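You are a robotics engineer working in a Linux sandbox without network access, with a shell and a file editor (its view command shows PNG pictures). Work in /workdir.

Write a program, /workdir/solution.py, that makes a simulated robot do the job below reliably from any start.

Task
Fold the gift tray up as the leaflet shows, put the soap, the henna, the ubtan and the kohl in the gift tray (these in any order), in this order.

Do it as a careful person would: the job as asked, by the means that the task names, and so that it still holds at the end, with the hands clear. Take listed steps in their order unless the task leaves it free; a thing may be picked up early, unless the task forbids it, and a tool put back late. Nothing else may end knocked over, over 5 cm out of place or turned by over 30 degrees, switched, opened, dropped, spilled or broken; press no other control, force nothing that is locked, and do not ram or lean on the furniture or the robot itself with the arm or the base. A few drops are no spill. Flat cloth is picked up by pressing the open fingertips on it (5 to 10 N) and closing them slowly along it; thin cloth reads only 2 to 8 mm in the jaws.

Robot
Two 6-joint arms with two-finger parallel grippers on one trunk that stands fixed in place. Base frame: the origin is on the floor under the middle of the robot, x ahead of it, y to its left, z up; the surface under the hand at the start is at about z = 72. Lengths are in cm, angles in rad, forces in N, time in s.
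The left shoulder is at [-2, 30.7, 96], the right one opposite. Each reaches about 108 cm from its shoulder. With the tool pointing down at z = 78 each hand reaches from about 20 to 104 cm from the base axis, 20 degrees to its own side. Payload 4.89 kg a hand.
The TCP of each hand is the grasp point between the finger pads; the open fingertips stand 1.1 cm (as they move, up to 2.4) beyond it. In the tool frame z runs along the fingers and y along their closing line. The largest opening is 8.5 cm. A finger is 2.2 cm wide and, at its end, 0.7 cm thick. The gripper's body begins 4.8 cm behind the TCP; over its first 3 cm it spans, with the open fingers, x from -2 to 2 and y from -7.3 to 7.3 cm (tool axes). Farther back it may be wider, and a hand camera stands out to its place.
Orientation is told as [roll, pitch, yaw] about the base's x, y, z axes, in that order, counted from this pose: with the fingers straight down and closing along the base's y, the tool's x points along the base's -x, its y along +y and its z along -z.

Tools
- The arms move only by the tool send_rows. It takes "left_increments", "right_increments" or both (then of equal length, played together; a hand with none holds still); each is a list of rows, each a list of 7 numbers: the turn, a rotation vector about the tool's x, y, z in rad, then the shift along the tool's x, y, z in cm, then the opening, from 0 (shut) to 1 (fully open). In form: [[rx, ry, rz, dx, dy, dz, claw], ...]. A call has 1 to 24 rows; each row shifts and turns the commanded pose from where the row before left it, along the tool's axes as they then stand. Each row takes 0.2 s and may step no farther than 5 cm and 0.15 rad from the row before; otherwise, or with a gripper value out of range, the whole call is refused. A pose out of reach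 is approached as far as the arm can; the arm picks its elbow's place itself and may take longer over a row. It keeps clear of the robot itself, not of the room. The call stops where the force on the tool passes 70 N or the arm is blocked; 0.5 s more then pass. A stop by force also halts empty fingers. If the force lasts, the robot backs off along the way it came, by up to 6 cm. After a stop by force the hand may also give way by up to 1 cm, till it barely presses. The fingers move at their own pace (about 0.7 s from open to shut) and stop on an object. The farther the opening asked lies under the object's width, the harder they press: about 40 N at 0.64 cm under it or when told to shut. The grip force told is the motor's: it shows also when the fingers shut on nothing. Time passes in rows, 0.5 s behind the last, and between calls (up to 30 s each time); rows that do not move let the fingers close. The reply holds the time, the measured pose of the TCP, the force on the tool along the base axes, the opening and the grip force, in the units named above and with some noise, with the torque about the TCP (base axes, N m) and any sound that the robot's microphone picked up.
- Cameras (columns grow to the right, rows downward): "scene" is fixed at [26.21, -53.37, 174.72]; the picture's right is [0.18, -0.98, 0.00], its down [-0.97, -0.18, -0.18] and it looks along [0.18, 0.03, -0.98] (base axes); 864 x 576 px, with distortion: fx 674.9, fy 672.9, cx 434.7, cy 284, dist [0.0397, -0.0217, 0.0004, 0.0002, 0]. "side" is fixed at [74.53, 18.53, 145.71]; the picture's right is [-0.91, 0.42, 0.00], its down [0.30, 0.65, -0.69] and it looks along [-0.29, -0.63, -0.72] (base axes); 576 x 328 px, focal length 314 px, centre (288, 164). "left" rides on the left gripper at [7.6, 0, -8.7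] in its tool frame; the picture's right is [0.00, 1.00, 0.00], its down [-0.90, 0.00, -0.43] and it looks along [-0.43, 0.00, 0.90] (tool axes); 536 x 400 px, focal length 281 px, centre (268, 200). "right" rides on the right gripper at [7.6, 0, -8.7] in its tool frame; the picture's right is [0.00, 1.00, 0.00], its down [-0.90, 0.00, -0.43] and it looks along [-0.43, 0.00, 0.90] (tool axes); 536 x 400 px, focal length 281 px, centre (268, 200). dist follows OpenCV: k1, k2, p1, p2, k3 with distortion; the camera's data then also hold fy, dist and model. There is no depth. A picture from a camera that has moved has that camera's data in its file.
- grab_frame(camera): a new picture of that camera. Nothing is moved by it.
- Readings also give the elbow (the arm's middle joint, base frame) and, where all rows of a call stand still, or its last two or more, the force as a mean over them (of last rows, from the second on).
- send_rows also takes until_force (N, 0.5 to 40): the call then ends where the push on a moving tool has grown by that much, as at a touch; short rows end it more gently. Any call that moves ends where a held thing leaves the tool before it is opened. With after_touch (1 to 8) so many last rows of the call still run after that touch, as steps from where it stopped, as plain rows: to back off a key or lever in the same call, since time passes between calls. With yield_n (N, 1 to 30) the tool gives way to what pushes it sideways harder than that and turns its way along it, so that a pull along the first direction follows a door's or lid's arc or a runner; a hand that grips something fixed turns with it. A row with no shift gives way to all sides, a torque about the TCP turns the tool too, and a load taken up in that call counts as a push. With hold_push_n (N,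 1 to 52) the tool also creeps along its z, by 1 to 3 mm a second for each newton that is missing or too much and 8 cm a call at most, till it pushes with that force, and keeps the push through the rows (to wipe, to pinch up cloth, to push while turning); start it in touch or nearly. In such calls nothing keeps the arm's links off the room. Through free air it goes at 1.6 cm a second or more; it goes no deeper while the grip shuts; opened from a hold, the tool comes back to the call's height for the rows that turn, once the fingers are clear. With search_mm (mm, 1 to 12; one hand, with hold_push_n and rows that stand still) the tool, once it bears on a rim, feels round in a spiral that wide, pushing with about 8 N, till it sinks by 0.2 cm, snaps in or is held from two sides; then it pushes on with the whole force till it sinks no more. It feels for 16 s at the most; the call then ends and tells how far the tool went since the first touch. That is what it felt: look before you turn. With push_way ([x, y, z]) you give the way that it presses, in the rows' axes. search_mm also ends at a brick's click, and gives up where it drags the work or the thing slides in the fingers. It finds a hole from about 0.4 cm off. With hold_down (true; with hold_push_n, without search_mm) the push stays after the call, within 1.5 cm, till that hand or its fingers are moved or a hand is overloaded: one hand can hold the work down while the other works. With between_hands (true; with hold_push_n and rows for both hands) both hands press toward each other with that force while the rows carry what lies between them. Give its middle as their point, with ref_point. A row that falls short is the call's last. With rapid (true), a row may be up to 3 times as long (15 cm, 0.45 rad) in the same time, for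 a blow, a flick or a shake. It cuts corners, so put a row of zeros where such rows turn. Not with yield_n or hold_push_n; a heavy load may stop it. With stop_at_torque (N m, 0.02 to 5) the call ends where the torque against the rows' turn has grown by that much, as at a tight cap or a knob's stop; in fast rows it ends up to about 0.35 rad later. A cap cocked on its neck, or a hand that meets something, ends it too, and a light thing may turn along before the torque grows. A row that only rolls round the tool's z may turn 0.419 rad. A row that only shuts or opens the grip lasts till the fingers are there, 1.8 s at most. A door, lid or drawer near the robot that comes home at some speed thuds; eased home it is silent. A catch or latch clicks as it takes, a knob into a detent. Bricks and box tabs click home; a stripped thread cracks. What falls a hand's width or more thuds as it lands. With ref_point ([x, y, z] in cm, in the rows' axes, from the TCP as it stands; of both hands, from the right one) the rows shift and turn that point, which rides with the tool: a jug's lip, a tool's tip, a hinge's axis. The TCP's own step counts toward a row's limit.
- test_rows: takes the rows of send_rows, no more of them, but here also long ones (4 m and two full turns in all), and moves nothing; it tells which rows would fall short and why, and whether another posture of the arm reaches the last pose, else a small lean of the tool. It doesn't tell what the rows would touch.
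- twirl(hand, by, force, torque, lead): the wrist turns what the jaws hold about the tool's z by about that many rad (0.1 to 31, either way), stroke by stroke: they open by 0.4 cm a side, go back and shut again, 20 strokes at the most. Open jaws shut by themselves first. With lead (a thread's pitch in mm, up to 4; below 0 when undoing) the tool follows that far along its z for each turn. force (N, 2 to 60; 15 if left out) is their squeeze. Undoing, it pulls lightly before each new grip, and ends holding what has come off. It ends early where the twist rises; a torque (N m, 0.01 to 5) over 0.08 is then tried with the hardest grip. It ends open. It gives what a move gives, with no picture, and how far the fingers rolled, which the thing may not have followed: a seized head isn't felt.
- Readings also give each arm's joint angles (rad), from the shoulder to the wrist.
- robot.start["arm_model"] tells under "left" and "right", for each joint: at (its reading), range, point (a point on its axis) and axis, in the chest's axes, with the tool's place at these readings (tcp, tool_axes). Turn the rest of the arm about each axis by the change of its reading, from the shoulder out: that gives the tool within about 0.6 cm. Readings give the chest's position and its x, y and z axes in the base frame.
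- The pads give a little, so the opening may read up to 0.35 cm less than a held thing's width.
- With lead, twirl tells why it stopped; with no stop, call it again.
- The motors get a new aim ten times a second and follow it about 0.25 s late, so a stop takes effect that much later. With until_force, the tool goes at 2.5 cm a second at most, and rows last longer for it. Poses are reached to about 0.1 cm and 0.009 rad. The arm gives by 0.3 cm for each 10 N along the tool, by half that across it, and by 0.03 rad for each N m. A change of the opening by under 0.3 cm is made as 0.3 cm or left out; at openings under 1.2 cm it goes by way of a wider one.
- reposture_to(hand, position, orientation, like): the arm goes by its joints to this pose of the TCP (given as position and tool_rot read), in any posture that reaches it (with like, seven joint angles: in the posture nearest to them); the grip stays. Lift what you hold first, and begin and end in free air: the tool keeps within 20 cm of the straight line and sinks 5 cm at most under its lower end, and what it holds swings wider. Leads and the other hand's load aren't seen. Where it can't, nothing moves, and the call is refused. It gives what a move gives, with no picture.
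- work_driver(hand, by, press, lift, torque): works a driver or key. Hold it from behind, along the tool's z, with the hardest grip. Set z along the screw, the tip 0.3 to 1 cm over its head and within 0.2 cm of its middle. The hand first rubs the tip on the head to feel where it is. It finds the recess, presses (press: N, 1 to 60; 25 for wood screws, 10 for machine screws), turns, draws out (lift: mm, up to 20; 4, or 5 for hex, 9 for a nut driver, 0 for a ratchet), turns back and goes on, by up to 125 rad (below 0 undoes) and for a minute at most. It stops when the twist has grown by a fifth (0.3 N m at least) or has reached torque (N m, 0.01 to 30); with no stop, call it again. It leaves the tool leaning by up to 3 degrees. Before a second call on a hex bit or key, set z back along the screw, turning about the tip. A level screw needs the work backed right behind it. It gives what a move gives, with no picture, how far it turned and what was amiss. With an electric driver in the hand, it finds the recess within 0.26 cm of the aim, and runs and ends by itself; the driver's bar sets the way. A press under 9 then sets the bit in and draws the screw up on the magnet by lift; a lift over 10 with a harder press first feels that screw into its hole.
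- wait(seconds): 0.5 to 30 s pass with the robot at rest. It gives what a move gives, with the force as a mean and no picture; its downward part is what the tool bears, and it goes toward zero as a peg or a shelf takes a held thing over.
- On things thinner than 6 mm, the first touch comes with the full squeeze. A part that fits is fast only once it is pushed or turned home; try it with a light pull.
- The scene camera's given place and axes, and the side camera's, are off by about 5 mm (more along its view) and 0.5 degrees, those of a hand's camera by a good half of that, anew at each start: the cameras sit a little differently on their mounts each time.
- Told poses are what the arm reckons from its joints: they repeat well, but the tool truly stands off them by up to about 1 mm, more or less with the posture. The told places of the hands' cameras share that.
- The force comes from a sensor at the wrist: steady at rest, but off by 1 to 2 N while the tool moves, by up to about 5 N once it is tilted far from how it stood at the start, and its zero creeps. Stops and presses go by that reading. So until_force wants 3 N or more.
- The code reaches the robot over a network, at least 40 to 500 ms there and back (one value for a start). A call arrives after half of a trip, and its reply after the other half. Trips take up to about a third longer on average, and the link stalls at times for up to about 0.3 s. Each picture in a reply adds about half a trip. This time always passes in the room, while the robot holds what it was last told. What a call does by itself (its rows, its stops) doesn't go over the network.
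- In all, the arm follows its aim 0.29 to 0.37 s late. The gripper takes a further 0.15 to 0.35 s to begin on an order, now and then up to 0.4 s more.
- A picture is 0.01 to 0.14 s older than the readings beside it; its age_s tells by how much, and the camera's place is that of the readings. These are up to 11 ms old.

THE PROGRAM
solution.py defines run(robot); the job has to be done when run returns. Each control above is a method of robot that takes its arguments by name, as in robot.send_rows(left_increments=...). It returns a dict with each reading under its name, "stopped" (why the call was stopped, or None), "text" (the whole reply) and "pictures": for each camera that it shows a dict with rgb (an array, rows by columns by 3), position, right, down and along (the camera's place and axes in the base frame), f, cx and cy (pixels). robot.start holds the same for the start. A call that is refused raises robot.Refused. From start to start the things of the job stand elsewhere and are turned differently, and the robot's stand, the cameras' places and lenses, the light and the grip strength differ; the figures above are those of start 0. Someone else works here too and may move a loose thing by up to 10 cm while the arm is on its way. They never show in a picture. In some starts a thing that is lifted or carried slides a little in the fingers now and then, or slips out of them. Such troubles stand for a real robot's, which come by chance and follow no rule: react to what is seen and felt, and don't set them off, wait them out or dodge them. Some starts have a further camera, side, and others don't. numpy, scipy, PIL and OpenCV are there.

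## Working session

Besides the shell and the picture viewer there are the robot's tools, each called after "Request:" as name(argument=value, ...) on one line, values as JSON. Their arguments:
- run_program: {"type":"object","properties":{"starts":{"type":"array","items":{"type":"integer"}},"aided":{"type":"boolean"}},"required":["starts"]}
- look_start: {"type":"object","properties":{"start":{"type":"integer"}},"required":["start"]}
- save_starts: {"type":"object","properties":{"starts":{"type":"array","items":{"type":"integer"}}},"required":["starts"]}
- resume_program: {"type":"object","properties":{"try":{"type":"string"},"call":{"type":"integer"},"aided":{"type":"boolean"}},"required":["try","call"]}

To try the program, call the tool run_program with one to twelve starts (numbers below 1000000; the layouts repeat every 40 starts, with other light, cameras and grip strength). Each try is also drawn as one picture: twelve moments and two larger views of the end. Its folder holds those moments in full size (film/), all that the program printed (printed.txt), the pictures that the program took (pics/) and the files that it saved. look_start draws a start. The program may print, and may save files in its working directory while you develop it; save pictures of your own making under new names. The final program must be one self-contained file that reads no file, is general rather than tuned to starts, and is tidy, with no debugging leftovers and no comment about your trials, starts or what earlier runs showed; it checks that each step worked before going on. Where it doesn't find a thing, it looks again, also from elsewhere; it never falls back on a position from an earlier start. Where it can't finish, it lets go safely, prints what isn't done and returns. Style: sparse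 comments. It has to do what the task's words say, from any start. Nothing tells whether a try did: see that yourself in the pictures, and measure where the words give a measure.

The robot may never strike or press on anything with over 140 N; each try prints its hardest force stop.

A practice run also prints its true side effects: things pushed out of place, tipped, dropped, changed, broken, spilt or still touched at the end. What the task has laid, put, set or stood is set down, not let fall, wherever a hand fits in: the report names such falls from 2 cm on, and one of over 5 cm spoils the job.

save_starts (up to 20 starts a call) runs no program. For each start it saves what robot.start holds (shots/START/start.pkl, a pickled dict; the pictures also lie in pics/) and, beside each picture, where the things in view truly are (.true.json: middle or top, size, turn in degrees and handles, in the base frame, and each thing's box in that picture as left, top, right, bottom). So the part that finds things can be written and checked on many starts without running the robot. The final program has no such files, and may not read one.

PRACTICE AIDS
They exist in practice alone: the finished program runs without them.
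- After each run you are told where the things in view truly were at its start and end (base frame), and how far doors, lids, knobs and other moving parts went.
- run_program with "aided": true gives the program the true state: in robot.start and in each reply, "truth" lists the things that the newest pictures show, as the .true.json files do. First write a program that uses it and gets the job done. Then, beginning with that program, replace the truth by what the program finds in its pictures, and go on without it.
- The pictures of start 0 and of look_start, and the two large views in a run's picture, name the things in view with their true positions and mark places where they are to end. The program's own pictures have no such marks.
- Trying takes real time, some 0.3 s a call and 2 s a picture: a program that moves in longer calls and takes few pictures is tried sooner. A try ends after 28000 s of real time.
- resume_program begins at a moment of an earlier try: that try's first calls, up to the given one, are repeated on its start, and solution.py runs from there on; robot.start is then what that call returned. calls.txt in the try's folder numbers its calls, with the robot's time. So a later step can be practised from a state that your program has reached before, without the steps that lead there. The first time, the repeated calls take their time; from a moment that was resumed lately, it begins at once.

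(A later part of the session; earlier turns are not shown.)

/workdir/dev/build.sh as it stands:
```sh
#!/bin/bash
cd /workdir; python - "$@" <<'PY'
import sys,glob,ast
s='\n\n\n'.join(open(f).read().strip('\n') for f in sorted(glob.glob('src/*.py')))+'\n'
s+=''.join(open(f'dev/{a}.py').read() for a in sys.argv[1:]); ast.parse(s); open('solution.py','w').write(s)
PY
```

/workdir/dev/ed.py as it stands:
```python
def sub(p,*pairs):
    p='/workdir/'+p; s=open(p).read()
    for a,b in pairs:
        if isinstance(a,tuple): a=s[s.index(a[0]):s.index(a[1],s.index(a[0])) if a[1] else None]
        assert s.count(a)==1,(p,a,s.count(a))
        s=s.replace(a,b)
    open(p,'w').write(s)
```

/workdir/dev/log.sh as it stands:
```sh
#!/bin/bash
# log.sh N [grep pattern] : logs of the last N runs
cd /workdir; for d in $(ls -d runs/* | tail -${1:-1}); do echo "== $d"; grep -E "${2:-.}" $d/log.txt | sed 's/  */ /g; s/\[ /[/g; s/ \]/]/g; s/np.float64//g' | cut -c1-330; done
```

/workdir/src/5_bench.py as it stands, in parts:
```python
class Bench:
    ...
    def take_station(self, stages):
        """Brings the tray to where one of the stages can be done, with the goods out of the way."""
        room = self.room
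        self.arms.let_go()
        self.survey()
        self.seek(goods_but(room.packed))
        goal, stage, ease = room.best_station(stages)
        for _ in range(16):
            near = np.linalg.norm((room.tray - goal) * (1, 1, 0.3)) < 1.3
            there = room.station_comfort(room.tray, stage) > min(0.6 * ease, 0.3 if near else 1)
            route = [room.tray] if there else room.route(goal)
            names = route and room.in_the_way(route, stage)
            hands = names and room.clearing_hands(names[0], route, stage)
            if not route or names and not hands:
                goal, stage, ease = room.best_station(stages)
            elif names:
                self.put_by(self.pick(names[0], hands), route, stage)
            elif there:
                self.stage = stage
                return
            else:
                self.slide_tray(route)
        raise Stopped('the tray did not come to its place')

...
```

Request:
run_program(starts=[208,241,247,255,263,268], aided=true)

```text
start 208: the program ran to its end; ended at 1034 s after 436 calls; force stops 0; side effects: none; picture: runs/056_start208/film.png
truly, at the start (base frame, cm): gift tray middle [49.4, -45.7, 72.1], turned 106.0 degrees; soap middle [48.2, -5.8, 73.3], turned 137.0 degrees; gift tray inside top [49.0, -45.8, 72.3], turned 106.0 degrees; henna middle [66.4, -76.8, 73.1], turned -9.0 degrees; ubtan middle [70.6, 3.7, 73.5], turned -29.0 degrees; kohl middle [80.2, -58.8, 73.1], turned 165.0 degrees; gift tray back wall middle [39.9, -48.3, 72.1], turned to 0.0 degrees (shut 90.0, open 0.0); gift tray left back ear middle [43.7, -61.2, 72.1], turned to 0.0 degrees (shut 90.0, open 0.0); gift tray left outer wall middle [53.1, -59.2, 72.1], turned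 to 0.0 degrees (shut 90.0, open 0.0); gift tray left wall top middle [54.1, -62.5, 72.1], turned to 0.0 degrees (shut 90.0, open 0.0); gift tray front wall middle [58.8, -43.0, 72.1], turned to 0.0 degrees (shut 90.0, open 0.0); gift tray left front ear middle [62.3, -56.1, 72.1], turned to 0.0 degrees (shut 90.0, open 0.0); gift tray right back ear middle [36.5, -35.3, 72.1], turned to 0.0 degrees (shut 90.0, open 0.0); gift tray left inner wall middle [55.0, -65.8, 72.1], turned to 0.0 degrees (shut 90.0, open 0.0); gift tray right outer wall middle [45.6, -32.2, 72.1], turned to 0.0 degrees (shut 90.0, open 0.0); gift tray right inner wall middle [43.8, -25.5, 72.1], turned to 0.0 degrees (shut 90.0, open 0.0)
truly, at the end (base frame, cm): gift tray middle [50.0, -26.6, 72.1], turned 117.0 degrees; soap middle [47.7, -22.0, 73.6], turned -90.0 degrees; gift tray inside top [49.7, -26.8, 72.3], turned 117.0 degrees; henna middle [52.2, -30.9, 73.4], turned 83.0 degrees; ubtan middle [46.6, -28.8, 73.8], turned 18.0 degrees; kohl middle [53.4, -24.5, 73.4], turned -149.0 degrees; gift tray front wall middle [56.0, -23.6, 75.3], turned to 89.3 degrees (shut 90.0, open 0.0); gift tray right wall top middle [45.3, -17.2, 78.4], turned to 92.7 degrees (shut 90.0, open 0.0); gift tray left wall top middle [54.8, -36.0, 78.4], turned to 93.7 degrees (shut 90.0, open 0.0); gift tray back wall middle [44.1, -29.7, 75.3], turned to 89.3 degrees (shut 90.0, open 0.0); gift tray right inner wall middle [45.4, -17.6, 75.3], turned to 86.6 degrees (shut 90.0, open 0.0); gift tray left inner wall middle [54.6, -35.7, 75.3], turned to 85.7 degrees (shut 90.0, open 0.0); gift tray right outer wall middle [45.1, -16.9, 75.3], turned to 89.6 degrees (shut 90.0, open 0.0); gift tray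 left outer wall middle [54.9, -36.3, 75.3], turned to 89.6 degrees (shut 90.0, open 0.0); gift tray right back ear middle [42.0, -18.9, 75.2], turned to 89.6 degrees (shut 90.0, open 0.0); gift tray left back ear middle [51.5, -37.7, 75.2], turned to 89.6 degrees (shut 90.0, open 0.0)
truly, parts that move: gift tray back wall turns from 90 (shut) to 0 (open) degrees: 0 at the start, 0 to 143.4 on the way, 89.3 at the end; gift tray left back ear turns from 90 (shut) to 0 (open) degrees: 0 at the start, -19.6 to 146 on the way, 89.6 at the end; gift tray left outer wall turns from 90 (shut) to 0 (open) degrees: 0 at the start, 0 to 90.4 on the way, 89.6 at the end; gift tray left wall top turns from 90 (shut) to 0 (open) degrees: 0 at the start, 0 to 99.1 on the way, 93.7 at the end; gift tray front wall turns from 90 (shut) to 0 (open) degrees: 0 at the start, 0 to 141.6 on the way, 89.3 at the end; gift tray left front ear turns from 90 (shut) to 0 (open) degrees: 0 at the start, -14.1 to 139.4 on the way, 89.6 at the end; gift tray right back ear turns from 90 (shut) to 0 (open) degrees: 0 at the start, -19.6 to 145.3 on the way, 89.6 at the end; gift tray left inner wall turns from 90 (shut) to 0 (open) degrees: 0 at the start, 0 to 108.9 on the way, 85.7 at the end

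start 241: the program ran to its end; ended at 887 s after 336 calls; force stops 0; side effects: none; picture: runs/056_start241/film.png
truly, at the start (base frame, cm): gift tray middle [50.4, -43.8, 72.1], turned -117.0 degrees; soap middle [65.4, -18.4, 73.3], turned 137.0 degrees; gift tray inside top [50.8, -44.0, 72.3], turned -117.0 degrees; henna middle [43.4, -81.3, 73.1], turned -144.0 degrees; ubtan middle [63.7, 1.4, 73.5], turned 137.0 degrees; kohl middle [59.5, -67.9, 73.1], turned 129.0 degrees; gift tray right back ear middle [52.8, -60.2, 72.1], turned to 0.0 degrees (shut 90.0, open 0.0); gift tray right wall top middle [42.4, -59.3, 72.1], turned to 0.0 degrees (shut 90.0, open 0.0); gift tray right outer wall middle [44.0, -56.2, 72.1], turned to 0.0 degrees (shut 90.0, open 0.0); gift tray right inner wall middle [40.8, -62.4, 72.1], turned to 0.0 degrees (shut 90.0, open 0.0); gift tray back wall middle [59.2, -48.3, 72.1], turned to 0.0 degrees (shut 90.0, open 0.0); gift tray right front ear middle [35.7, -51.3, 72.1], turned to 0.0 degrees (shut 90.0, open 0.0); gift tray front wall middle [41.7, -39.3, 72.1], turned to 0.0 degrees (shut 90.0, open 0.0); gift tray left front ear middle [48.0, -27.4, 72.1], turned to 0.0 degrees (shut 90.0, open 0.0); leaflet middle [79.4, -47.3, 85.3], turned -92.0 degrees; gift tray left inner wall middle [60.0, -25.2, 72.1], turned to 0.0 degrees (shut 90.0, open 0.0)
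truly, at the end (base frame, cm): gift tray middle [55.5, -26.0, 72.1], turned -110.0 degrees; soap middle [57.4, -21.1, 73.6], turned -138.0 degrees; gift tray inside top [55.9, -26.2, 72.3], turned -110.0 degrees; henna middle [54.0, -30.5, 73.4], turned 36.0 degrees; ubtan middle [51.8, -25.2, 73.8], turned 125.0 degrees; kohl middle [59.3, -27.1, 73.4], turned 133.0 degrees; gift tray back wall middle [61.8, -28.4, 75.3], turned to 89.3 degrees (shut 90.0, open 0.0); gift tray left wall top middle [59.1, -16.2, 78.4], turned to 92.8 degrees (shut 90.0, open 0.0); gift tray right wall top middle [51.8, -35.9, 78.4], turned to 93.6 degrees (shut 90.0, open 0.0); gift tray front wall middle [49.2, -23.7, 75.3], turned to 89.3 degrees (shut 90.0, open 0.0); gift tray left inner wall middle [59.0, -16.5, 75.3], turned to 86.6 degrees (shut 90.0, open 0.0); gift tray right inner wall middle [52.0, -35.5, 75.3], turned to 85.7 degrees (shut 90.0, open 0.0); gift tray left outer wall middle [59.2, -15.9, 75.3], turned to 89.6 degrees (shut 90.0, open 0.0); gift tray right outer wall middle [51.7, -36.2, 75.3], turned to 89.6 degrees (shut 90.0, open 0.0); gift tray left front ear middle [55.7, -14.9, 75.2], turned to 89.6 degrees (shut 90.0, open 0.0); gift tray right front ear middle [48.4, -34.6, 75.2], turned to 89.6 degrees (shut 90.0, open 0.0)
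truly, parts that move: gift tray right back ear turns from 90 (shut) to 0 (open) degrees: 0 at the start, -14 to 139.8 on the way, 89.6 at the end; gift tray right wall top turns from 90 (shut) to 0 (open) degrees: 0 at the start, 0 to 99.7 on the way, 93.6 at the end; gift tray right outer wall turns from 90 (shut) to 0 (open) degrees: 0 at the start, 0 to 90.4 on the way, 89.6 at the end; gift tray right inner wall turns from 90 (shut) to 0 (open) degrees: 0 at the start, 0 to 109.2 on the way, 85.7 at the end; gift tray back wall turns from 90 (shut) to 0 (open) degrees: 0 at the start, 0 to 141.6 on the way, 89.3 at the end; gift tray right front ear turns from 90 (shut) to 0 (open) degrees: 0 at the start, -18 to 144.4 on the way, 89.6 at the end; gift tray front wall turns from 90 (shut) to 0 (open) degrees: 0 at the start, 0 to 142.9 on the way, 89.3 at the end; gift tray left front ear turns from 90 (shut) to 0 (open) degrees: 0 at the start, -18 to 145 on the way, 89.6 at the end

start 247: the program ran to its end; ended at 863 s after 301 calls; force stops 0; side effects: none; picture: runs/056_start247/film.png
truly, at the start (base frame, cm): gift tray middle [56.8, -40.6, 72.1], turned -58.0 degrees; soap middle [67.8, -12.1, 73.3], turned -153.0 degrees; gift tray inside top [57.2, -40.4, 72.3], turned -58.0 degrees; henna middle [61.7, -82.8, 73.1], turned 149.0 degrees; ubtan middle [56.3, 0.9, 73.5], turned -58.0 degrees; kohl middle [76.8, -70.0, 73.1], turned -50.0 degrees; gift tray right front ear middle [55.7, -57.1, 72.1], turned to 0.0 degrees (shut 90.0, open 0.0); gift tray front wall middle [48.5, -45.7, 72.1], turned to 0.0 degrees (shut 90.0, open 0.0); gift tray left inner wall middle [45.9, -22.8, 72.1], turned to 0.0 degrees (shut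 90.0, open 0.0); gift tray right outer wall middle [64.2, -52.5, 72.1], turned to 0.0 degrees (shut 90.0, open 0.0); gift tray right wall top middle [66.0, -55.5, 72.1], turned to 0.0 degrees (shut 90.0, open 0.0); gift tray left wall top middle [47.7, -25.7, 72.1], turned to 0.0 degrees (shut 90.0, open 0.0); gift tray right inner wall middle [67.8, -58.4, 72.1], turned to 0.0 degrees (shut 90.0, open 0.0); gift tray left back ear middle [58.0, -24.0, 72.1], turned to 0.0 degrees (shut 90.0, open 0.0); gift tray left outer wall middle [49.5, -28.7, 72.1], turned to 0.0 degrees (shut 90.0, open 0.0); gift tray left front ear middle [41.5, -34.2, 72.1], turned to 0.0 degrees (shut 90.0, open 0.0)
truly, at the end (base frame, cm): gift tray middle [52.4, -24.9, 72.1], turned -57.0 degrees; soap middle [49.8, -20.6, 73.6], turned -84.0 degrees; gift tray inside top [52.7, -24.6, 72.3], turned -57.0 degrees; henna middle [55.1, -28.8, 73.4], turned -91.0 degrees; ubtan middle [49.6, -27.2, 73.8], turned -6.0 degrees; kohl middle [55.6, -22.3, 73.4], turned 2.0 degrees; gift tray back wall middle [58.0, -21.2, 75.3], turned to 89.4 degrees (shut 90.0, open 0.0); gift tray right wall top middle [58.1, -33.7, 78.4], turned to 93.7 degrees (shut 90.0, open 0.0); gift tray left wall top middle [46.7, -16.0, 78.4], turned to 92.7 degrees (shut 90.0, open 0.0); gift tray front wall middle [46.8, -28.5, 75.3], turned to 89.4 degrees (shut 90.0, open 0.0); gift tray right inner wall middle [57.9, -33.4, 75.3], turned to 85.7 degrees (shut 90.0, open 0.0); gift tray left inner wall middle [46.9, -16.3, 75.3], turned to 86.6 degrees (shut 90.0, open 0.0); gift tray right outer wall middle [58.3, -34.0, 75.3], turned to 89.6 degrees (shut 90.0, open 0.0); gift tray left outer wall middle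 [46.5, -15.7, 75.3], turned to 89.6 degrees (shut 90.0, open 0.0); gift tray right front ear middle [55.0, -35.7, 75.2], turned to 89.6 degrees (shut 90.0, open 0.0); gift tray left front ear middle [43.6, -18.0, 75.2], turned to 89.6 degrees (shut 90.0, open 0.0)
truly, parts that move: gift tray right front ear turns from 90 (shut) to 0 (open) degrees: 0 at the start, -17.6 to 144.5 on the way, 89.6 at the end; gift tray front wall turns from 90 (shut) to 0 (open) degrees: 0 at the start, 0 to 142.7 on the way, 89.4 at the end; gift tray left inner wall turns from 90 (shut) to 0 (open) degrees: 0 at the start, 0 to 110.5 on the way, 86.6 at the end; gift tray right outer wall turns from 90 (shut) to 0 (open) degrees: 0 at the start, 0 to 90.2 on the way, 89.6 at the end; gift tray right wall top turns from 90 (shut) to 0 (open) degrees: 0 at the start, 0 to 99.4 on the way, 93.7 at the end; gift tray left wall top turns from 90 (shut) to 0 (open) degrees: 0 at the start, 0 to 94 on the way, 92.7 at the end; gift tray right inner wall turns from 90 (shut) to 0 (open) degrees: 0 at the start, 0 to 109.7 on the way, 85.7 at the end; gift tray left back ear turns from 90 (shut) to 0 (open) degrees: 0 at the start, -17.3 to 142 on the way, 89.6 at the end

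start 255: the program ran to its end; ended at 785 s after 291 calls; force stops 0; side effects: none; picture: runs/056_start255/film.png
truly, at the start (base frame, cm): gift tray middle [57.2, -21.3, 72.1], turned 91.0 degrees; soap middle [34.0, 0.3, 73.3], turned -48.0 degrees; gift tray inside top [56.8, -21.3, 72.3], turned 91.0 degrees; henna middle [63.3, -51.5, 73.1], turned 87.0 degrees; ubtan middle [46.4, 14.3, 73.5], turned -148.0 degrees; kohl middle [78.4, -40.1, 73.1], turned 149.0 degrees; leaflet middle [77.1, 2.9, 85.3], turned -58.0 degrees; gift tray right inner wall middle [57.0, -0.4, 72.1], turned to 0.0 degrees (shut 90.0, open 0.0); gift tray right wall top middle [57.1, -3.8, 72.1], turned to 0.0 degrees (shut 90.0, open 0.0); gift tray right front ear middle [66.8, -7.7, 72.1], turned to 0.0 degrees (shut 90.0, open 0.0); gift tray right outer wall middle [57.1, -7.3, 72.1], turned to 0.0 degrees (shut 90.0, open 0.0); gift tray left inner wall middle [57.5, -42.2, 72.1], turned to 0.0 degrees (shut 90.0, open 0.0); gift tray right back ear middle [47.4, -8.0, 72.1], turned to 0.0 degrees (shut 90.0, open 0.0); gift tray left wall top middle [57.4, -38.8, 72.1], turned to 0.0 degrees (shut 90.0, open 0.0); gift tray left outer wall middle [57.4, -35.3, 72.1], turned to 0.0 degrees (shut 90.0, open 0.0); gift tray left back ear middle [47.7, -34.9, 72.1], turned to 0.0 degrees (shut 90.0, open 0.0)
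truly, at the end (base frame, cm): gift tray middle [57.2, -21.4, 72.1], turned 91.0 degrees; soap middle [57.3, -16.2, 73.6], turned 64.0 degrees; gift tray inside top [56.8, -21.4, 72.3], turned 91.0 degrees; henna middle [57.6, -26.3, 73.4], turned -122.0 degrees; ubtan middle [53.5, -22.0, 73.8], turned 152.0 degrees; kohl middle [61.3, -21.0, 73.4], turned 150.0 degrees; gift tray front wall middle [63.9, -21.2, 75.3], turned to 89.3 degrees (shut 90.0, open 0.0); gift tray right wall top middle [57.0, -10.8, 78.4], turned to 92.8 degrees (shut 90.0, open 0.0); gift tray left wall top middle [57.4, -31.9, 78.4], turned to 93.6 degrees (shut 90.0, open 0.0); gift tray back wall middle [50.5, -21.5, 75.3], turned to 89.3 degrees (shut 90.0, open 0.0); gift tray right inner wall middle [57.1, -11.2, 75.3], turned to 86.5 degrees (shut 90.0, open 0.0); gift tray left inner wall middle [57.4, -31.5, 75.3], turned to 85.8 degrees (shut 90.0, open 0.0); gift tray right outer wall middle [57.0, -10.5, 75.3], turned to 89.6 degrees (shut 90.0, open 0.0); gift tray left outer wall middle [57.4, -32.2, 75.3], turned to 89.6 degrees (shut 90.0, open 0.0); gift tray right back ear middle [53.4, -10.9, 75.2], turned to 89.6 degrees (shut 90.0, open 0.0); gift tray left back ear middle [53.7, -31.9, 75.2], turned to 89.6 degrees (shut 90.0, open 0.0)
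truly, parts that move: gift tray right inner wall turns from 90 (shut) to 0 (open) degrees: 0 at the start, 0 to 109.4 on the way, 86.5 at the end; gift tray right wall top turns from 90 (shut) to 0 (open) degrees: 0 at the start, 0 to 99.7 on the way, 92.8 at the end; gift tray right front ear turns from 90 (shut) to 0 (open) degrees: 0 at the start, -11.8 to 139.4 on the way, 89.6 at the end; gift tray right outer wall turns from 90 (shut) to 0 (open) degrees: 0 at the start, 0 to 90.4 on the way, 89.6 at the end; gift tray left inner wall turns from 90 (shut) to 0 (open) degrees: 0 at the start, 0 to 111 on the way, 85.8 at the end; gift tray right back ear turns from 90 (shut) to 0 (open) degrees: 0 at the start, -18.4 to 142 on the way, 89.6 at the end; gift tray left wall top turns from 90 (shut) to 0 (open) degrees: 0 at the start, 0 to 94.9 on the way, 93.6 at the end; gift tray left outer wall turns from 90 (shut) to 0 (open) degrees: 0 at the start, 0 to 90 on the way, 89.6 at the end

start 263: the program ran to its end; ended at 846 s after 352 calls; force stops 0; side effects: none; picture: runs/056_start263/film.png
truly, at the start (base frame, cm): gift tray middle [47.3, -51.3, 72.1], turned -70.0 degrees; soap middle [54.4, -17.4, 73.3], turned 23.0 degrees; gift tray inside top [47.7, -51.2, 72.3], turned -70.0 degrees; henna middle [50.9, -85.7, 73.1], turned -18.0 degrees; ubtan middle [68.3, -14.0, 73.5], turned 177.0 degrees; kohl middle [40.4, -80.9, 73.1], turned -52.0 degrees; gift tray left outer wall middle [42.6, -38.1, 72.1], turned to 0.0 degrees (shut 90.0, open 0.0); gift tray left front ear middle [33.7, -41.9, 72.1], turned to 0.0 degrees (shut 90.0, open 0.0); gift tray front wall middle [38.1, -54.6, 72.1], turned to 0.0 degrees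 (shut 90.0, open 0.0); gift tray left wall top middle [41.5, -34.8, 72.1], turned to 0.0 degrees (shut 90.0, open 0.0); gift tray left back ear middle [51.9, -35.4, 72.1], turned to 0.0 degrees (shut 90.0, open 0.0); gift tray back wall middle [56.6, -48.0, 72.1], turned to 0.0 degrees (shut 90.0, open 0.0); gift tray left inner wall middle [40.3, -31.6, 72.1], turned to 0.0 degrees (shut 90.0, open 0.0); gift tray right outer wall middle [52.0, -64.5, 72.1], turned to 0.0 degrees (shut 90.0, open 0.0); gift tray right front ear middle [42.7, -67.3, 72.1], turned to 0.0 degrees (shut 90.0, open 0.0); gift tray right back ear middle [61.0, -60.8, 72.1], turned to 0.0 degrees (shut 90.0, open 0.0)
truly, at the end (base frame, cm): gift tray middle [46.7, -27.1, 72.1], turned -70.0 degrees; soap middle [45.1, -22.5, 73.6], turned 83.0 degrees; gift tray inside top [47.1, -26.9, 72.3], turned -70.0 degrees; henna middle [48.4, -31.5, 73.4], turned 77.0 degrees; ubtan middle [43.4, -28.7, 73.8], turned 173.0 degrees; kohl middle [50.4, -25.3, 73.4], turned 25.0 degrees; gift tray back wall middle [53.0, -24.8, 75.3], turned to 89.3 degrees (shut 90.0, open 0.0); gift tray right wall top middle [50.3, -37.0, 78.4], turned to 93.7 degrees (shut 90.0, open 0.0); gift tray left wall top middle [43.1, -17.2, 78.4], turned to 91.2 degrees (shut 90.0, open 0.0); gift tray front wall middle [40.4, -29.4, 75.3], turned to 89.4 degrees (shut 90.0, open 0.0); gift tray right inner wall middle [50.2, -36.6, 75.3], turned to 85.7 degrees (shut 90.0, open 0.0); gift tray left inner wall middle [43.3, -17.5, 75.3], turned to 88.1 degrees (shut 90.0, open 0.0); gift tray right outer wall middle [50.4, -37.3, 75.3], turned to 89.6 degrees (shut 90.0, open 0.0); gift tray left outer wall middle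 [43.0, -16.9, 75.3], turned to 89.6 degrees (shut 90.0, open 0.0); gift tray right front ear middle [46.9, -38.2, 75.2], turned to 89.6 degrees (shut 90.0, open 0.0); gift tray left front ear middle [39.7, -18.5, 75.2], turned to 89.6 degrees (shut 90.0, open 0.0)
truly, parts that move: gift tray left outer wall turns from 90 (shut) to 0 (open) degrees: 0 at the start, 0 to 90.4 on the way, 89.6 at the end; gift tray left front ear turns from 90 (shut) to 0 (open) degrees: 0 at the start, -16.9 to 144.5 on the way, 89.6 at the end; gift tray front wall turns from 90 (shut) to 0 (open) degrees: 0 at the start, 0 to 142.4 on the way, 89.4 at the end; gift tray left wall top turns from 90 (shut) to 0 (open) degrees: 0 at the start, 0 to 94 on the way, 91.2 at the end; gift tray left back ear turns from 90 (shut) to 0 (open) degrees: 0 at the start, -17.3 to 140.9 on the way, 89.6 at the end; gift tray back wall turns from 90 (shut) to 0 (open) degrees: 0 at the start, 0 to 142.6 on the way, 89.3 at the end; gift tray left inner wall turns from 90 (shut) to 0 (open) degrees: 0 at the start, 0 to 111.2 on the way, 88.1 at the end; gift tray right outer wall turns from 90 (shut) to 0 (open) degrees: 0 at the start, 0 to 90.4 on the way, 89.6 at the end

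start 268: the program ran to its end; ended at 863 s after 350 calls; force stops 0; side effects: none; picture: runs/056_start268/film.png
truly, at the start (base frame, cm): gift tray middle [55.0, -34.4, 72.1], turned -86.0 degrees; soap middle [57.3, 7.9, 73.3], turned 6.0 degrees; gift tray inside top [55.4, -34.3, 72.3], turned -86.0 degrees; henna middle [84.3, -69.4, 73.1], turned 36.0 degrees; ubtan middle [49.5, -8.0, 73.5], turned 134.0 degrees; kohl middle [54.4, -65.3, 73.1], turned 61.0 degrees; gift tray right front ear middle [46.3, -48.5, 72.1], turned to 0.0 degrees (shut 90.0, open 0.0); gift tray right outer wall middle [56.0, -48.3, 72.1], turned to 0.0 degrees (shut 90.0, open 0.0); gift tray right wall top middle [56.3, -51.8, 72.1], turned to 0.0 degrees (shut 90.0, open 0.0); gift tray right inner wall middle [56.6, -55.2, 72.1], turned to 0.0 degrees (shut 90.0, open 0.0); gift tray front wall middle [45.2, -35.1, 72.1], turned to 0.0 degrees (shut 90.0, open 0.0); gift tray left inner wall middle [53.4, -13.5, 72.1], turned to 0.0 degrees (shut 90.0, open 0.0); gift tray right back ear middle [65.6, -47.1, 72.1], turned to 0.0 degrees (shut 90.0, open 0.0); gift tray left wall top middle [53.6, -16.9, 72.1], turned to 0.0 degrees (shut 90.0, open 0.0); gift tray left outer wall middle [53.9, -20.4, 72.1], turned to 0.0 degrees (shut 90.0, open 0.0); gift tray left front ear middle [44.3, -21.7, 72.1], turned to 0.0 degrees (shut 90.0, open 0.0)
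truly, at the end (base frame, cm): gift tray middle [52.4, -23.5, 72.1], turned -88.0 degrees; soap middle [52.4, -18.5, 73.6], turned 65.0 degrees; gift tray inside top [52.8, -23.5, 72.3], turned -88.0 degrees; henna middle [52.7, -28.4, 73.4], turned 58.0 degrees; ubtan middle [48.6, -24.1, 73.8], turned 110.0 degrees; kohl middle [56.4, -23.1, 73.4], turned 92.0 degrees; gift tray back wall middle [59.0, -23.3, 75.3], turned to 89.3 degrees (shut 90.0, open 0.0); gift tray right wall top middle [52.7, -34.0, 78.4], turned to 93.5 degrees (shut 90.0, open 0.0); gift tray left wall top middle [52.0, -13.0, 78.4], turned to 92.8 degrees (shut 90.0, open 0.0); gift tray front wall middle [45.7, -23.7, 75.3], turned to 89.3 degrees (shut 90.0, open 0.0); gift tray right inner wall middle [52.7, -33.6, 75.3], turned to 85.8 degrees (shut 90.0, open 0.0); gift tray left inner wall middle [52.0, -13.3, 75.3], turned to 86.5 degrees (shut 90.0, open 0.0); gift tray right outer wall middle [52.7, -34.3, 75.3], turned to 89.6 degrees (shut 90.0, open 0.0); gift tray left outer wall middle [52.0, -12.6, 75.3], turned to 89.6 degrees (shut 90.0, open 0.0); gift tray right front ear middle [49.0, -34.1, 75.2], turned to 89.6 degrees (shut 90.0, open 0.0); gift tray left front ear middle [48.3, -13.1, 75.2], turned to 89.6 degrees (shut 90.0, open 0.0)
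truly, parts that move: gift tray right front ear turns from 90 (shut) to 0 (open) degrees: 0 at the start, -17.6 to 143.6 on the way, 89.6 at the end; gift tray right outer wall turns from 90 (shut) to 0 (open) degrees: 0 at the start, 0 to 91.1 on the way, 89.6 at the end; gift tray right wall top turns from 90 (shut) to 0 (open) degrees: 0 at the start, 0 to 94.9 on the way, 93.5 at the end; gift tray right inner wall turns from 90 (shut) to 0 (open) degrees: 0 at the start, 0 to 111.6 on the way, 85.8 at the end; gift tray front wall turns from 90 (shut) to 0 (open) degrees: 0 at the start, 0 to 142.7 on the way, 89.3 at the end; gift tray left inner wall turns from 90 (shut) to 0 (open) degrees: 0 at the start, 0 to 109.6 on the way, 86.5 at the end; gift tray right back ear turns from 90 (shut) to 0 (open) degrees: 0 at the start, -13.4 to 139.9 on the way, 89.6 at the end; gift tray left wall top turns from 90 (shut) to 0 (open) degrees: 0 at the start, 0 to 99.7 on the way, 92.8 at the end
```

```bash
cd /workdir && dev/log.sh 6 "STOPPED|Trouble|Not done|MOVED|GONE|Traceback|Error|set False|end .* False|drew" | cut -c1-200; grep -E "station|slid" runs/056_start208/log.txt | cut -c1-140
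```

```text
== runs/056_start208
== runs/056_start241
== runs/056_start247
== runs/056_start255
== runs/056_start263
[289 737s] STOPPED in put_in ['put_in1623', 'travel1036', 'move971'] stopped in row 7 (right hand): the held thing left the tool; the commanded pose is now the measured one
== runs/056_start268
[283 732s] GONE henna
[287 737s] drew henna [87.2 -60.81 32.69]
[294 749s] drew henna [84.2 -66.01 33.58]
[9 8s] station ('walls', 'right') ([4.5, -16.4, 10.1], [8.0, -16.0, 20.0]) ease 0.98 goods husk
[16 26s] slid to [7.7, -16.6, 15.2] gain 2.7
[23 41s] slid to [7.9, -16.5, 16.0] gain 3.0
[30 54s] slid to [8.0, -16.5, 16.0] gain 3.0
[37 68s] slid to [8.1, -16.5, 16.4] gain 3.0
[44 82s] slid to [8.1, -16.5, 16.6] gain 3.0
[51 95s] slid to [8.1, -16.5, 16.6] gain 3.0
[58 109s] slid to [8.2, -16.5, 16.6] gain 3.0
[65 123s] slid to [8.1, -16.5, 16.7] gain 3.0
[72 136s] slid to [8.1, -16.6, 16.9] gain 3.0
[79 150s] slid to [8.2, -16.5, 16.9] gain 3.0
[86 164s] slid to [8.2, -16.5, 16.9] gain 3.0
[93 177s] slid to [8.2, -16.5, 17.0] gain 3.0
[100 191s] slid to [8.1, -16.4, 17.3] gain 3.0
[107 205s] slid to [8.2, -16.5, 17.2] gain 3.0
[114 218s] slid to [8.2, -16.4, 17.5] gain 3.0
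[153 315s] station ('walls', 'right') ([7.6, -16.7, 17.0], [8.0, -16.0, 20.0]) ease 0.98 goods husk
[160 333s] slid to [7.9, -16.5, 18.5] gain 3.0
[191 419s] station ('end', 'right') ([7.6, -16.6, 17.8], [4.0, -17.0, 20.0]) ease 0.92 goods husk
[198 435s] slid to [4.7, -16.6, 20.7] gain 3.0
[228 520s] station ('end', 'left') ([4.7, -16.6, 21.0], [-4.0, -12.0, 20.0]) ease 0.92 goods husk
[236 540s] slid to [-2.7, -12.0, 18.2] gain 3.0
[309 743s] station ('end', 'right') stay ease 0.54 goods husk
[356 866s] station ('pack', 'right') ([-2.8, -11.7, 18.2], [-16.0, -15.0, 20.0]) ease 0.93 goods husk
[364 887s] slid to [-14.3, -14.0, 21.6] gain 3.0
```

```bash
cd /workdir && dev/build.sh && cp -r src src_056 && wc solution.py && grep -nE "truth|open\(|imwrite|pickle|development|DEBUG|print\(" solution.py; awk 'length>100' solution.py | wc -l; python -m pyflakes solution.py 2>&1 | head; grep -n "#" solution.py; sed -n 1,240p solution.py
```

```text
 1652  9338 76251 solution.py
1608:                print('Trouble:', reason)
1649:        print('Trouble:', reason)
1652:    print(f'Not done: {undone}.' if undone else 'The tray is folded and packed.')
0
python3.13: No module named pyflakes
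27:# Spots in the tray, in an order that leaves room for the fingers and the knuckles.
31:# The blank: where its creases run and how long its panels are.
38:# The angles of an end's three creases.
243:# Edges of an open finger in tool axes: two ends, and the way from the dark to the light side.
655:                # Two fingertips turn the tray only while it slides, so a tight turn zigzags.
960:            # The move goes on where card only slid off the fingers or the other hand was jolted.
1181:        # Bracing toward the wall that is next keeps the tray from giving way to the other hand.
1242:            # The fingertips slip as they turn the tray, so they turn farther than it should.
1427:        # Card keeps only a share of a fold, so one that fell short is bent farther next time.
1439:        # The long flap of an end bows at its inner creases and so grows shorter.
1535:        # An end that stands but has not clicked is pressed home once more.
1562:        # The inner fingertip rides over the inner wall while the outer one lifts the outer wall.
1573:        # The jaws rise as they close, which lifts the tabs over the floor.
1621:        # It passes the rim nearer to the middle.
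1627:        # A thing that finds no way down to the floor in the end rests on the others.
"""Folds the gift tray from its flat blank, then sets the four goods in it.

Lengths are in cm, forces in N, joint angles in rad and all other angles in degrees.
A spot is (x, y, yaw) on the table; its own x points right, y to the back and z up.
A pose is (TCP position, tool axes, opening).
"""
import re
from contextlib import suppress
from functools import lru_cache
from itertools import islice, product

import cv2
import numpy as np
from scipy.ndimage import binary_fill_holes, map_coordinates
from scipy.optimize import minimize
from scipy.spatial.distance import cdist
from scipy.spatial.transform import Rotation

X, Y, Z = np.eye(3)
TABLE_Z = 72.0
TABLE_SIZE = (124.0, 59.2)
LEAFLET_WIDTH, LEAFLET_PROFILE = 42.0, ((-9.6, 0), (4.6, 27), (9.6, 0))
GOODS = {'soap': (7.5, 4.8, 2.6), 'henna': (8.0, 5.0, 2.2),
         'ubtan': (4.8, 4.8, 3.0), 'kohl': (4.0, 4.0, 2.2)}
JARS = ('ubtan', 'kohl')
GRIP_HEIGHT, CARRY_HEIGHT = 0.5, 9.0
# Spots in the tray, in an order that leaves room for the fingers and the knuckles.
PLACES = {'kohl': (-0.3, 4.1, -90), 'henna': (4.8, 0.1, -33.5),
          'ubtan': (0.5, -3.7, -97), 'soap': (-5.1, 0, -27)}

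# The blank: where its creases run and how long its panels are.
CARD = 0.3
WALL_Y, WALL = 6.65, 6.33
EAR_X = 10.48
EAR = [(0, 0.3), (6.27, 0.35), (6.27, 4.55), (3.7, 5.9), (0, 6.13)]
END_X, OUTER, STRIP, INNER = 10.83, 6.31, 0.67, 6.22
INSIDE = (19.9, 13.0)
# The angles of an end's three creases.
FLAT, LOCKED = (0, 0, 0), (90, 90, 90)


class Unfinished(Exception):
    """A step could not be done."""


def vec(*values):
    return np.array(values, float)


def cos_sin(angle):
    return np.cos(np.radians(angle)), np.sin(np.radians(angle))


def wrap(angle, period=360):
    return (angle + period / 2) % period - period / 2


def turn(axis, angle):
    return cv2.Rodrigues(axis * np.radians(angle))[0]


def to_base(spot, points):
    return np.asarray(points, float) @ turn(Z, spot[2]).T + vec(*spot[:2], TABLE_Z)


def to_local(spot, points):
    return (np.asarray(points, float) - vec(*spot[:2], TABLE_Z)) @ turn(Z, spot[2])


def moved(spot, x, y, yaw=0):
    return vec(*to_base(spot, (x, y, 0))[:2], spot[2] + yaw)


def centre(spot):
    return vec(*spot[:2], TABLE_Z)


def rectangle(length, width):
    return vec((-1, -1), (1, -1), (1, 1), (-1, 1)) * (length / 2, width / 2)


def prism(outline, low, high):
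    return vec(*[(x, y, z) for z in (low, high) for x, y in outline])


def box_gap(points, half):
    """Signed distance of points from a box that is centred on the origin."""
    over = np.abs(points[..., :len(half)]) - half
    return np.linalg.norm(np.maximum(over, 0), axis=-1) + np.minimum(over.max(-1), 0)


def goods_but(names):
    return [name for name in GOODS if name not in names]


def good_shape(name):
    length, width, height = GOODS[name]
    if name in JARS:
        return [prism(np.transpose(cos_sin(np.arange(0, 360, 20))) * width / 2, 0, height)]
    return [prism(rectangle(length, width), 0, height)]


def good_gap(name, spot, points):
    """Signed level distance of points from one of the goods."""
    points, half = to_local(spot, points)[..., :2], np.divide(GOODS[name][:2], 2)
    return np.linalg.norm(points, axis=-1) - half[0] if name in JARS else box_gap(points, half)


def leaflet_shape():
    return [vec(*[(k * LEAFLET_WIDTH / 2, y, z) for k in (-1, 1) for y, z in LEAFLET_PROFILE])]


def on_wall(sy, angle, points):
    """Tray coordinates of points given along, up and inward of a long wall."""
    c, s = cos_sin(angle)
    return points @ vec(X, (0, sy * c, s), (0, -sy * s, c)) + (0, sy * WALL_Y, CARD / 2)


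def on_ear(sx, angle, points):
    """Wall coordinates of points given along, up and inward of an ear."""
    c, s = cos_sin(angle)
    return points @ vec((sx * c, 0, s), Y, (-sx * s, 0, c)) + (sx * EAR_X, 0, 0)


def tray_shape(folds):
    """The panels, for crease angles keyed (0, sy) for walls, (sx, sy) ears, (sx, 0) ends."""
    panels = [prism(rectangle(2 * END_X, 2 * WALL_Y), 0, CARD)]
    wall = prism(rectangle(2 * EAR_X, WALL) + (0, WALL / 2), -CARD / 2, CARD / 2)
    ear = prism(EAR, -CARD / 2, CARD / 2)
    for sy in (-1, 1):
        for part in (wall, on_ear(-1, folds[-1, sy], ear), on_ear(1, folds[1, sy], ear)):
            panels.append(on_wall(sy, folds[0, sy], part))
    for sx in (-1, 1):
        crease = vec(sx * END_X, 0, CARD / 2)
        sizes = (OUTER, 13.6), (STRIP, 12.7), (INNER, 12.5)
        for (length, width), angle in zip(sizes, np.cumsum(folds[sx, 0])):
            c, s = cos_sin(angle)
            axes = vec((sx * c, 0, s), Y, (-sx * s, 0, c))
            outline = rectangle(length, width) + (length / 2, 0)
            panels.append(prism(outline, -CARD / 2, CARD / 2) @ axes + crease)
            crease = crease + length * axes[0]
    return panels


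def flat_folds():
    folds = dict.fromkeys(product((-1, 0, 1), (-1, 1)), 0)
    return {**folds, (-1, 0): FLAT, (1, 0): FLAT}


SIDE = {'left': -1, 'right': 1}
OTHER = {'left': 'right', 'right': 'left'}
SHOULDER = {'left': vec(6, 42, 96), 'right': vec(6, -42, 96)}
UPPER_ARM, FOREARM, WRIST_SIDE, WRIST_OUT, TOOL = 42.5, 39.2, 13.4, 10.0, 24.2
JOINT_RANGE = vec((-2.9, -1.6, 0.3, -1.1, 0.5, -3.0), (2.9, 1.9, 2.75, 4.7, 2.64, 3.0))
DOWN = np.diag([-1.0, 1.0, -1.0])
OPEN = 8.5
STIFFNESS = 27.0


def tip_length(opening):
    """How far the fingertips stand beyond the TCP."""
    return np.sqrt(5.75 ** 2 - (opening / 2 - 0.57) ** 2) - 3.3


def tip_pose(spot, point, camera=-90, opening=0, lean=(0, 0)):
    """Fingertips down at a point of the spot, with the hand's camera at that bearing."""
    axes = (turn(Z, spot[2]) @ turn(X, -lean[1]) @ turn(Y, lean[0])
            @ turn(Z, camera + 180) @ DOWN)
    return to_base(spot, point) - axes[:, 2] * tip_length(opening), axes, opening


def raised(pose, height):
    return pose[0] + Z * height, pose[1], pose[2]


def joints_for(hand, pose):
    """The six joint angles for a pose, or None where it is out of reach."""
    mirror = vec(1, SIDE[hand], 1)
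    x, z = pose[1][:, 0] * mirror, pose[1][:, 2] * mirror
    wrist = (pose[0] - SHOULDER[hand]) * mirror - TOOL * z
    radius = np.hypot(*wrist[:2])
    if radius < 20:
        return None
    pan = np.arctan2(wrist[1], wrist[0]) - np.arcsin(WRIST_SIDE / radius)
    wrist, x, z = vec(wrist, x, z) @ turn(Z, np.degrees(pan))
    out = vec(-z[2], 0, z[0]) / np.hypot(z[0], z[2])
    ahead, _, up = wrist - WRIST_OUT * out
    bend = (ahead ** 2 + up ** 2 - UPPER_ARM ** 2 - FOREARM ** 2) / (2 * UPPER_ARM * FOREARM)
    if abs(bend) > 1:
        return None
    elbow = np.arccos(bend)
    lift = np.arctan2(ahead, up) - np.arctan2(FOREARM * np.sin(elbow), UPPER_ARM + FOREARM * bend)
    roll = np.arctan2(np.linalg.det([x, out, z]), -x @ out)
    q = vec(pan, lift, elbow, lift + elbow + np.arctan2(out[2], out[0]), np.arccos(z[1]), roll)
    return q if (q > JOINT_RANGE[0]).all() and (q < JOINT_RANGE[1]).all() else None


def arm_at(hand, q):
    """TCP position, tool axes and the links (two ends and a radius each) at joint angles."""
    pan, lift, elbow, pitch, swing, roll = q
    knee = UPPER_ARM * vec(np.sin(lift), 0, np.cos(lift))
    cuff = knee + FOREARM * vec(np.sin(lift + elbow), 0, np.cos(lift + elbow))
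    out = vec(np.cos(pitch - lift - elbow), 0, np.sin(pitch - lift - elbow))
    z = Y * np.cos(swing) + vec(out[2], 0, -out[0]) * np.sin(swing)
    x = np.cross(out, z) * np.sin(roll) - out * np.cos(roll)
    wrist = cuff + WRIST_SIDE * Y + WRIST_OUT * out
    basis = turn(Z, np.degrees(pan)).T * (1, SIDE[hand], 1)
    ends = vec((0 * Y, 14 * Y), (14 * Y, knee + 14 * Y), (knee + 14 * Y, knee), (knee, cuff),
               (cuff, cuff + WRIST_SIDE * Y), (wrist - 11 * out, wrist),
               (wrist - 2 * z, wrist + 13 * z)) @ basis + SHOULDER[hand]
    position = (wrist + TOOL * z) @ basis + SHOULDER[hand]
    x, z = x @ basis, z @ basis
    links = [(*pair, radius) for pair, radius in zip(ends, (7.5, 7, 7, 5.5, 5, 5, 4.5))]
    return position, np.column_stack([x, np.cross(z, x), z]), links


def hand_links(pose):
    """Camera, fingers and knuckles, each as two ends and a radius."""
    position, axes, opening = pose
    tip, half = tip_length(opening), opening / 2
    parts = [((4, 0, -12), (8, 0, -10.5), 2.6)]
    for k in (-1, 1):
        parts += [((0, k * (half + 0.3), tip - 0.9), (0, k * (half + 0.3), tip - 4), 1.2),
                  ((0, k * (half + 1.2), tip - 5.5), (0, k * (4.3 + half / 4), -6.8), 2.1),
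                  ((0, k * (half + 1.2), tip - 5.5), (0, k * 1.5, -8.5), 2.1)]
    return [(position + axes @ a, position + axes @ b, radius) for a, b, radius in parts]


def balls_of(links):
    """Rows of centre and radius that fill the links."""
    share = np.linspace(0, 1, 7)[:, None]
    return np.vstack([vec(*a, r) * (1 - share) + vec(*b, r) * share for a, b, r in links])


def body_of(hand, pose, q=None):
    """Balls for the whole arm and its hand, without the margin that the links carry."""
    links = arm_at(hand, joints_for(hand, pose) if q is None else q)[2]
    return np.vstack([balls_of(links) - (0, 0, 0, 0.7), balls_of(hand_links(pose))])
```

```bash
cd /workdir && python - <<'EOF'
import sys; sys.path.insert(0,'dev')
from ed import sub
sub('src/5_bench.py',("""            route = [room.tray] if there else room.route(goal)
""","""            # The tray lags behind the fingertips, so a last short way is aimed past the goal.
            aim = goal + (goal - room.tray) * (1, 1, 0) if near else goal
            route = [room.tray] if there else room.route(aim) or room.route(goal)
"""))
EOF
dev/build.sh tail && sed -n '/def take_station/,/did not come to its place/p' solution.py | head -30
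```

```text
    def take_station(self, stages):
        """Brings the tray to where one of the stages can be done, with the goods out of the way."""
        room = self.room
        self.arms.let_go()
        self.survey()
        self.seek(goods_but(room.packed))
        goal, stage, ease = room.best_station(stages)
        for _ in range(16):
            near = np.linalg.norm((room.tray - goal) * (1, 1, 0.3)) < 1.3
            there = room.station_comfort(room.tray, stage) > min(0.6 * ease, 0.3 if near else 1)
            # The tray lags behind the fingertips, so a last short way is aimed past the goal.
            aim = goal + (goal - room.tray) * (1, 1, 0) if near else goal
            route = [room.tray] if there else room.route(aim) or room.route(goal)
            names = route and room.in_the_way(route, stage)
            hands = names and room.clearing_hands(names[0], route, stage)
            if not route or names and not hands:
                goal, stage, ease = room.best_station(stages)
            elif names:
                self.put_by(self.pick(names[0], hands), route, stage)
            elif there:
                self.stage = stage
                return
            else:
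                self.slide_tray(route)
        raise Stopped('the tray did not come to its place')
```

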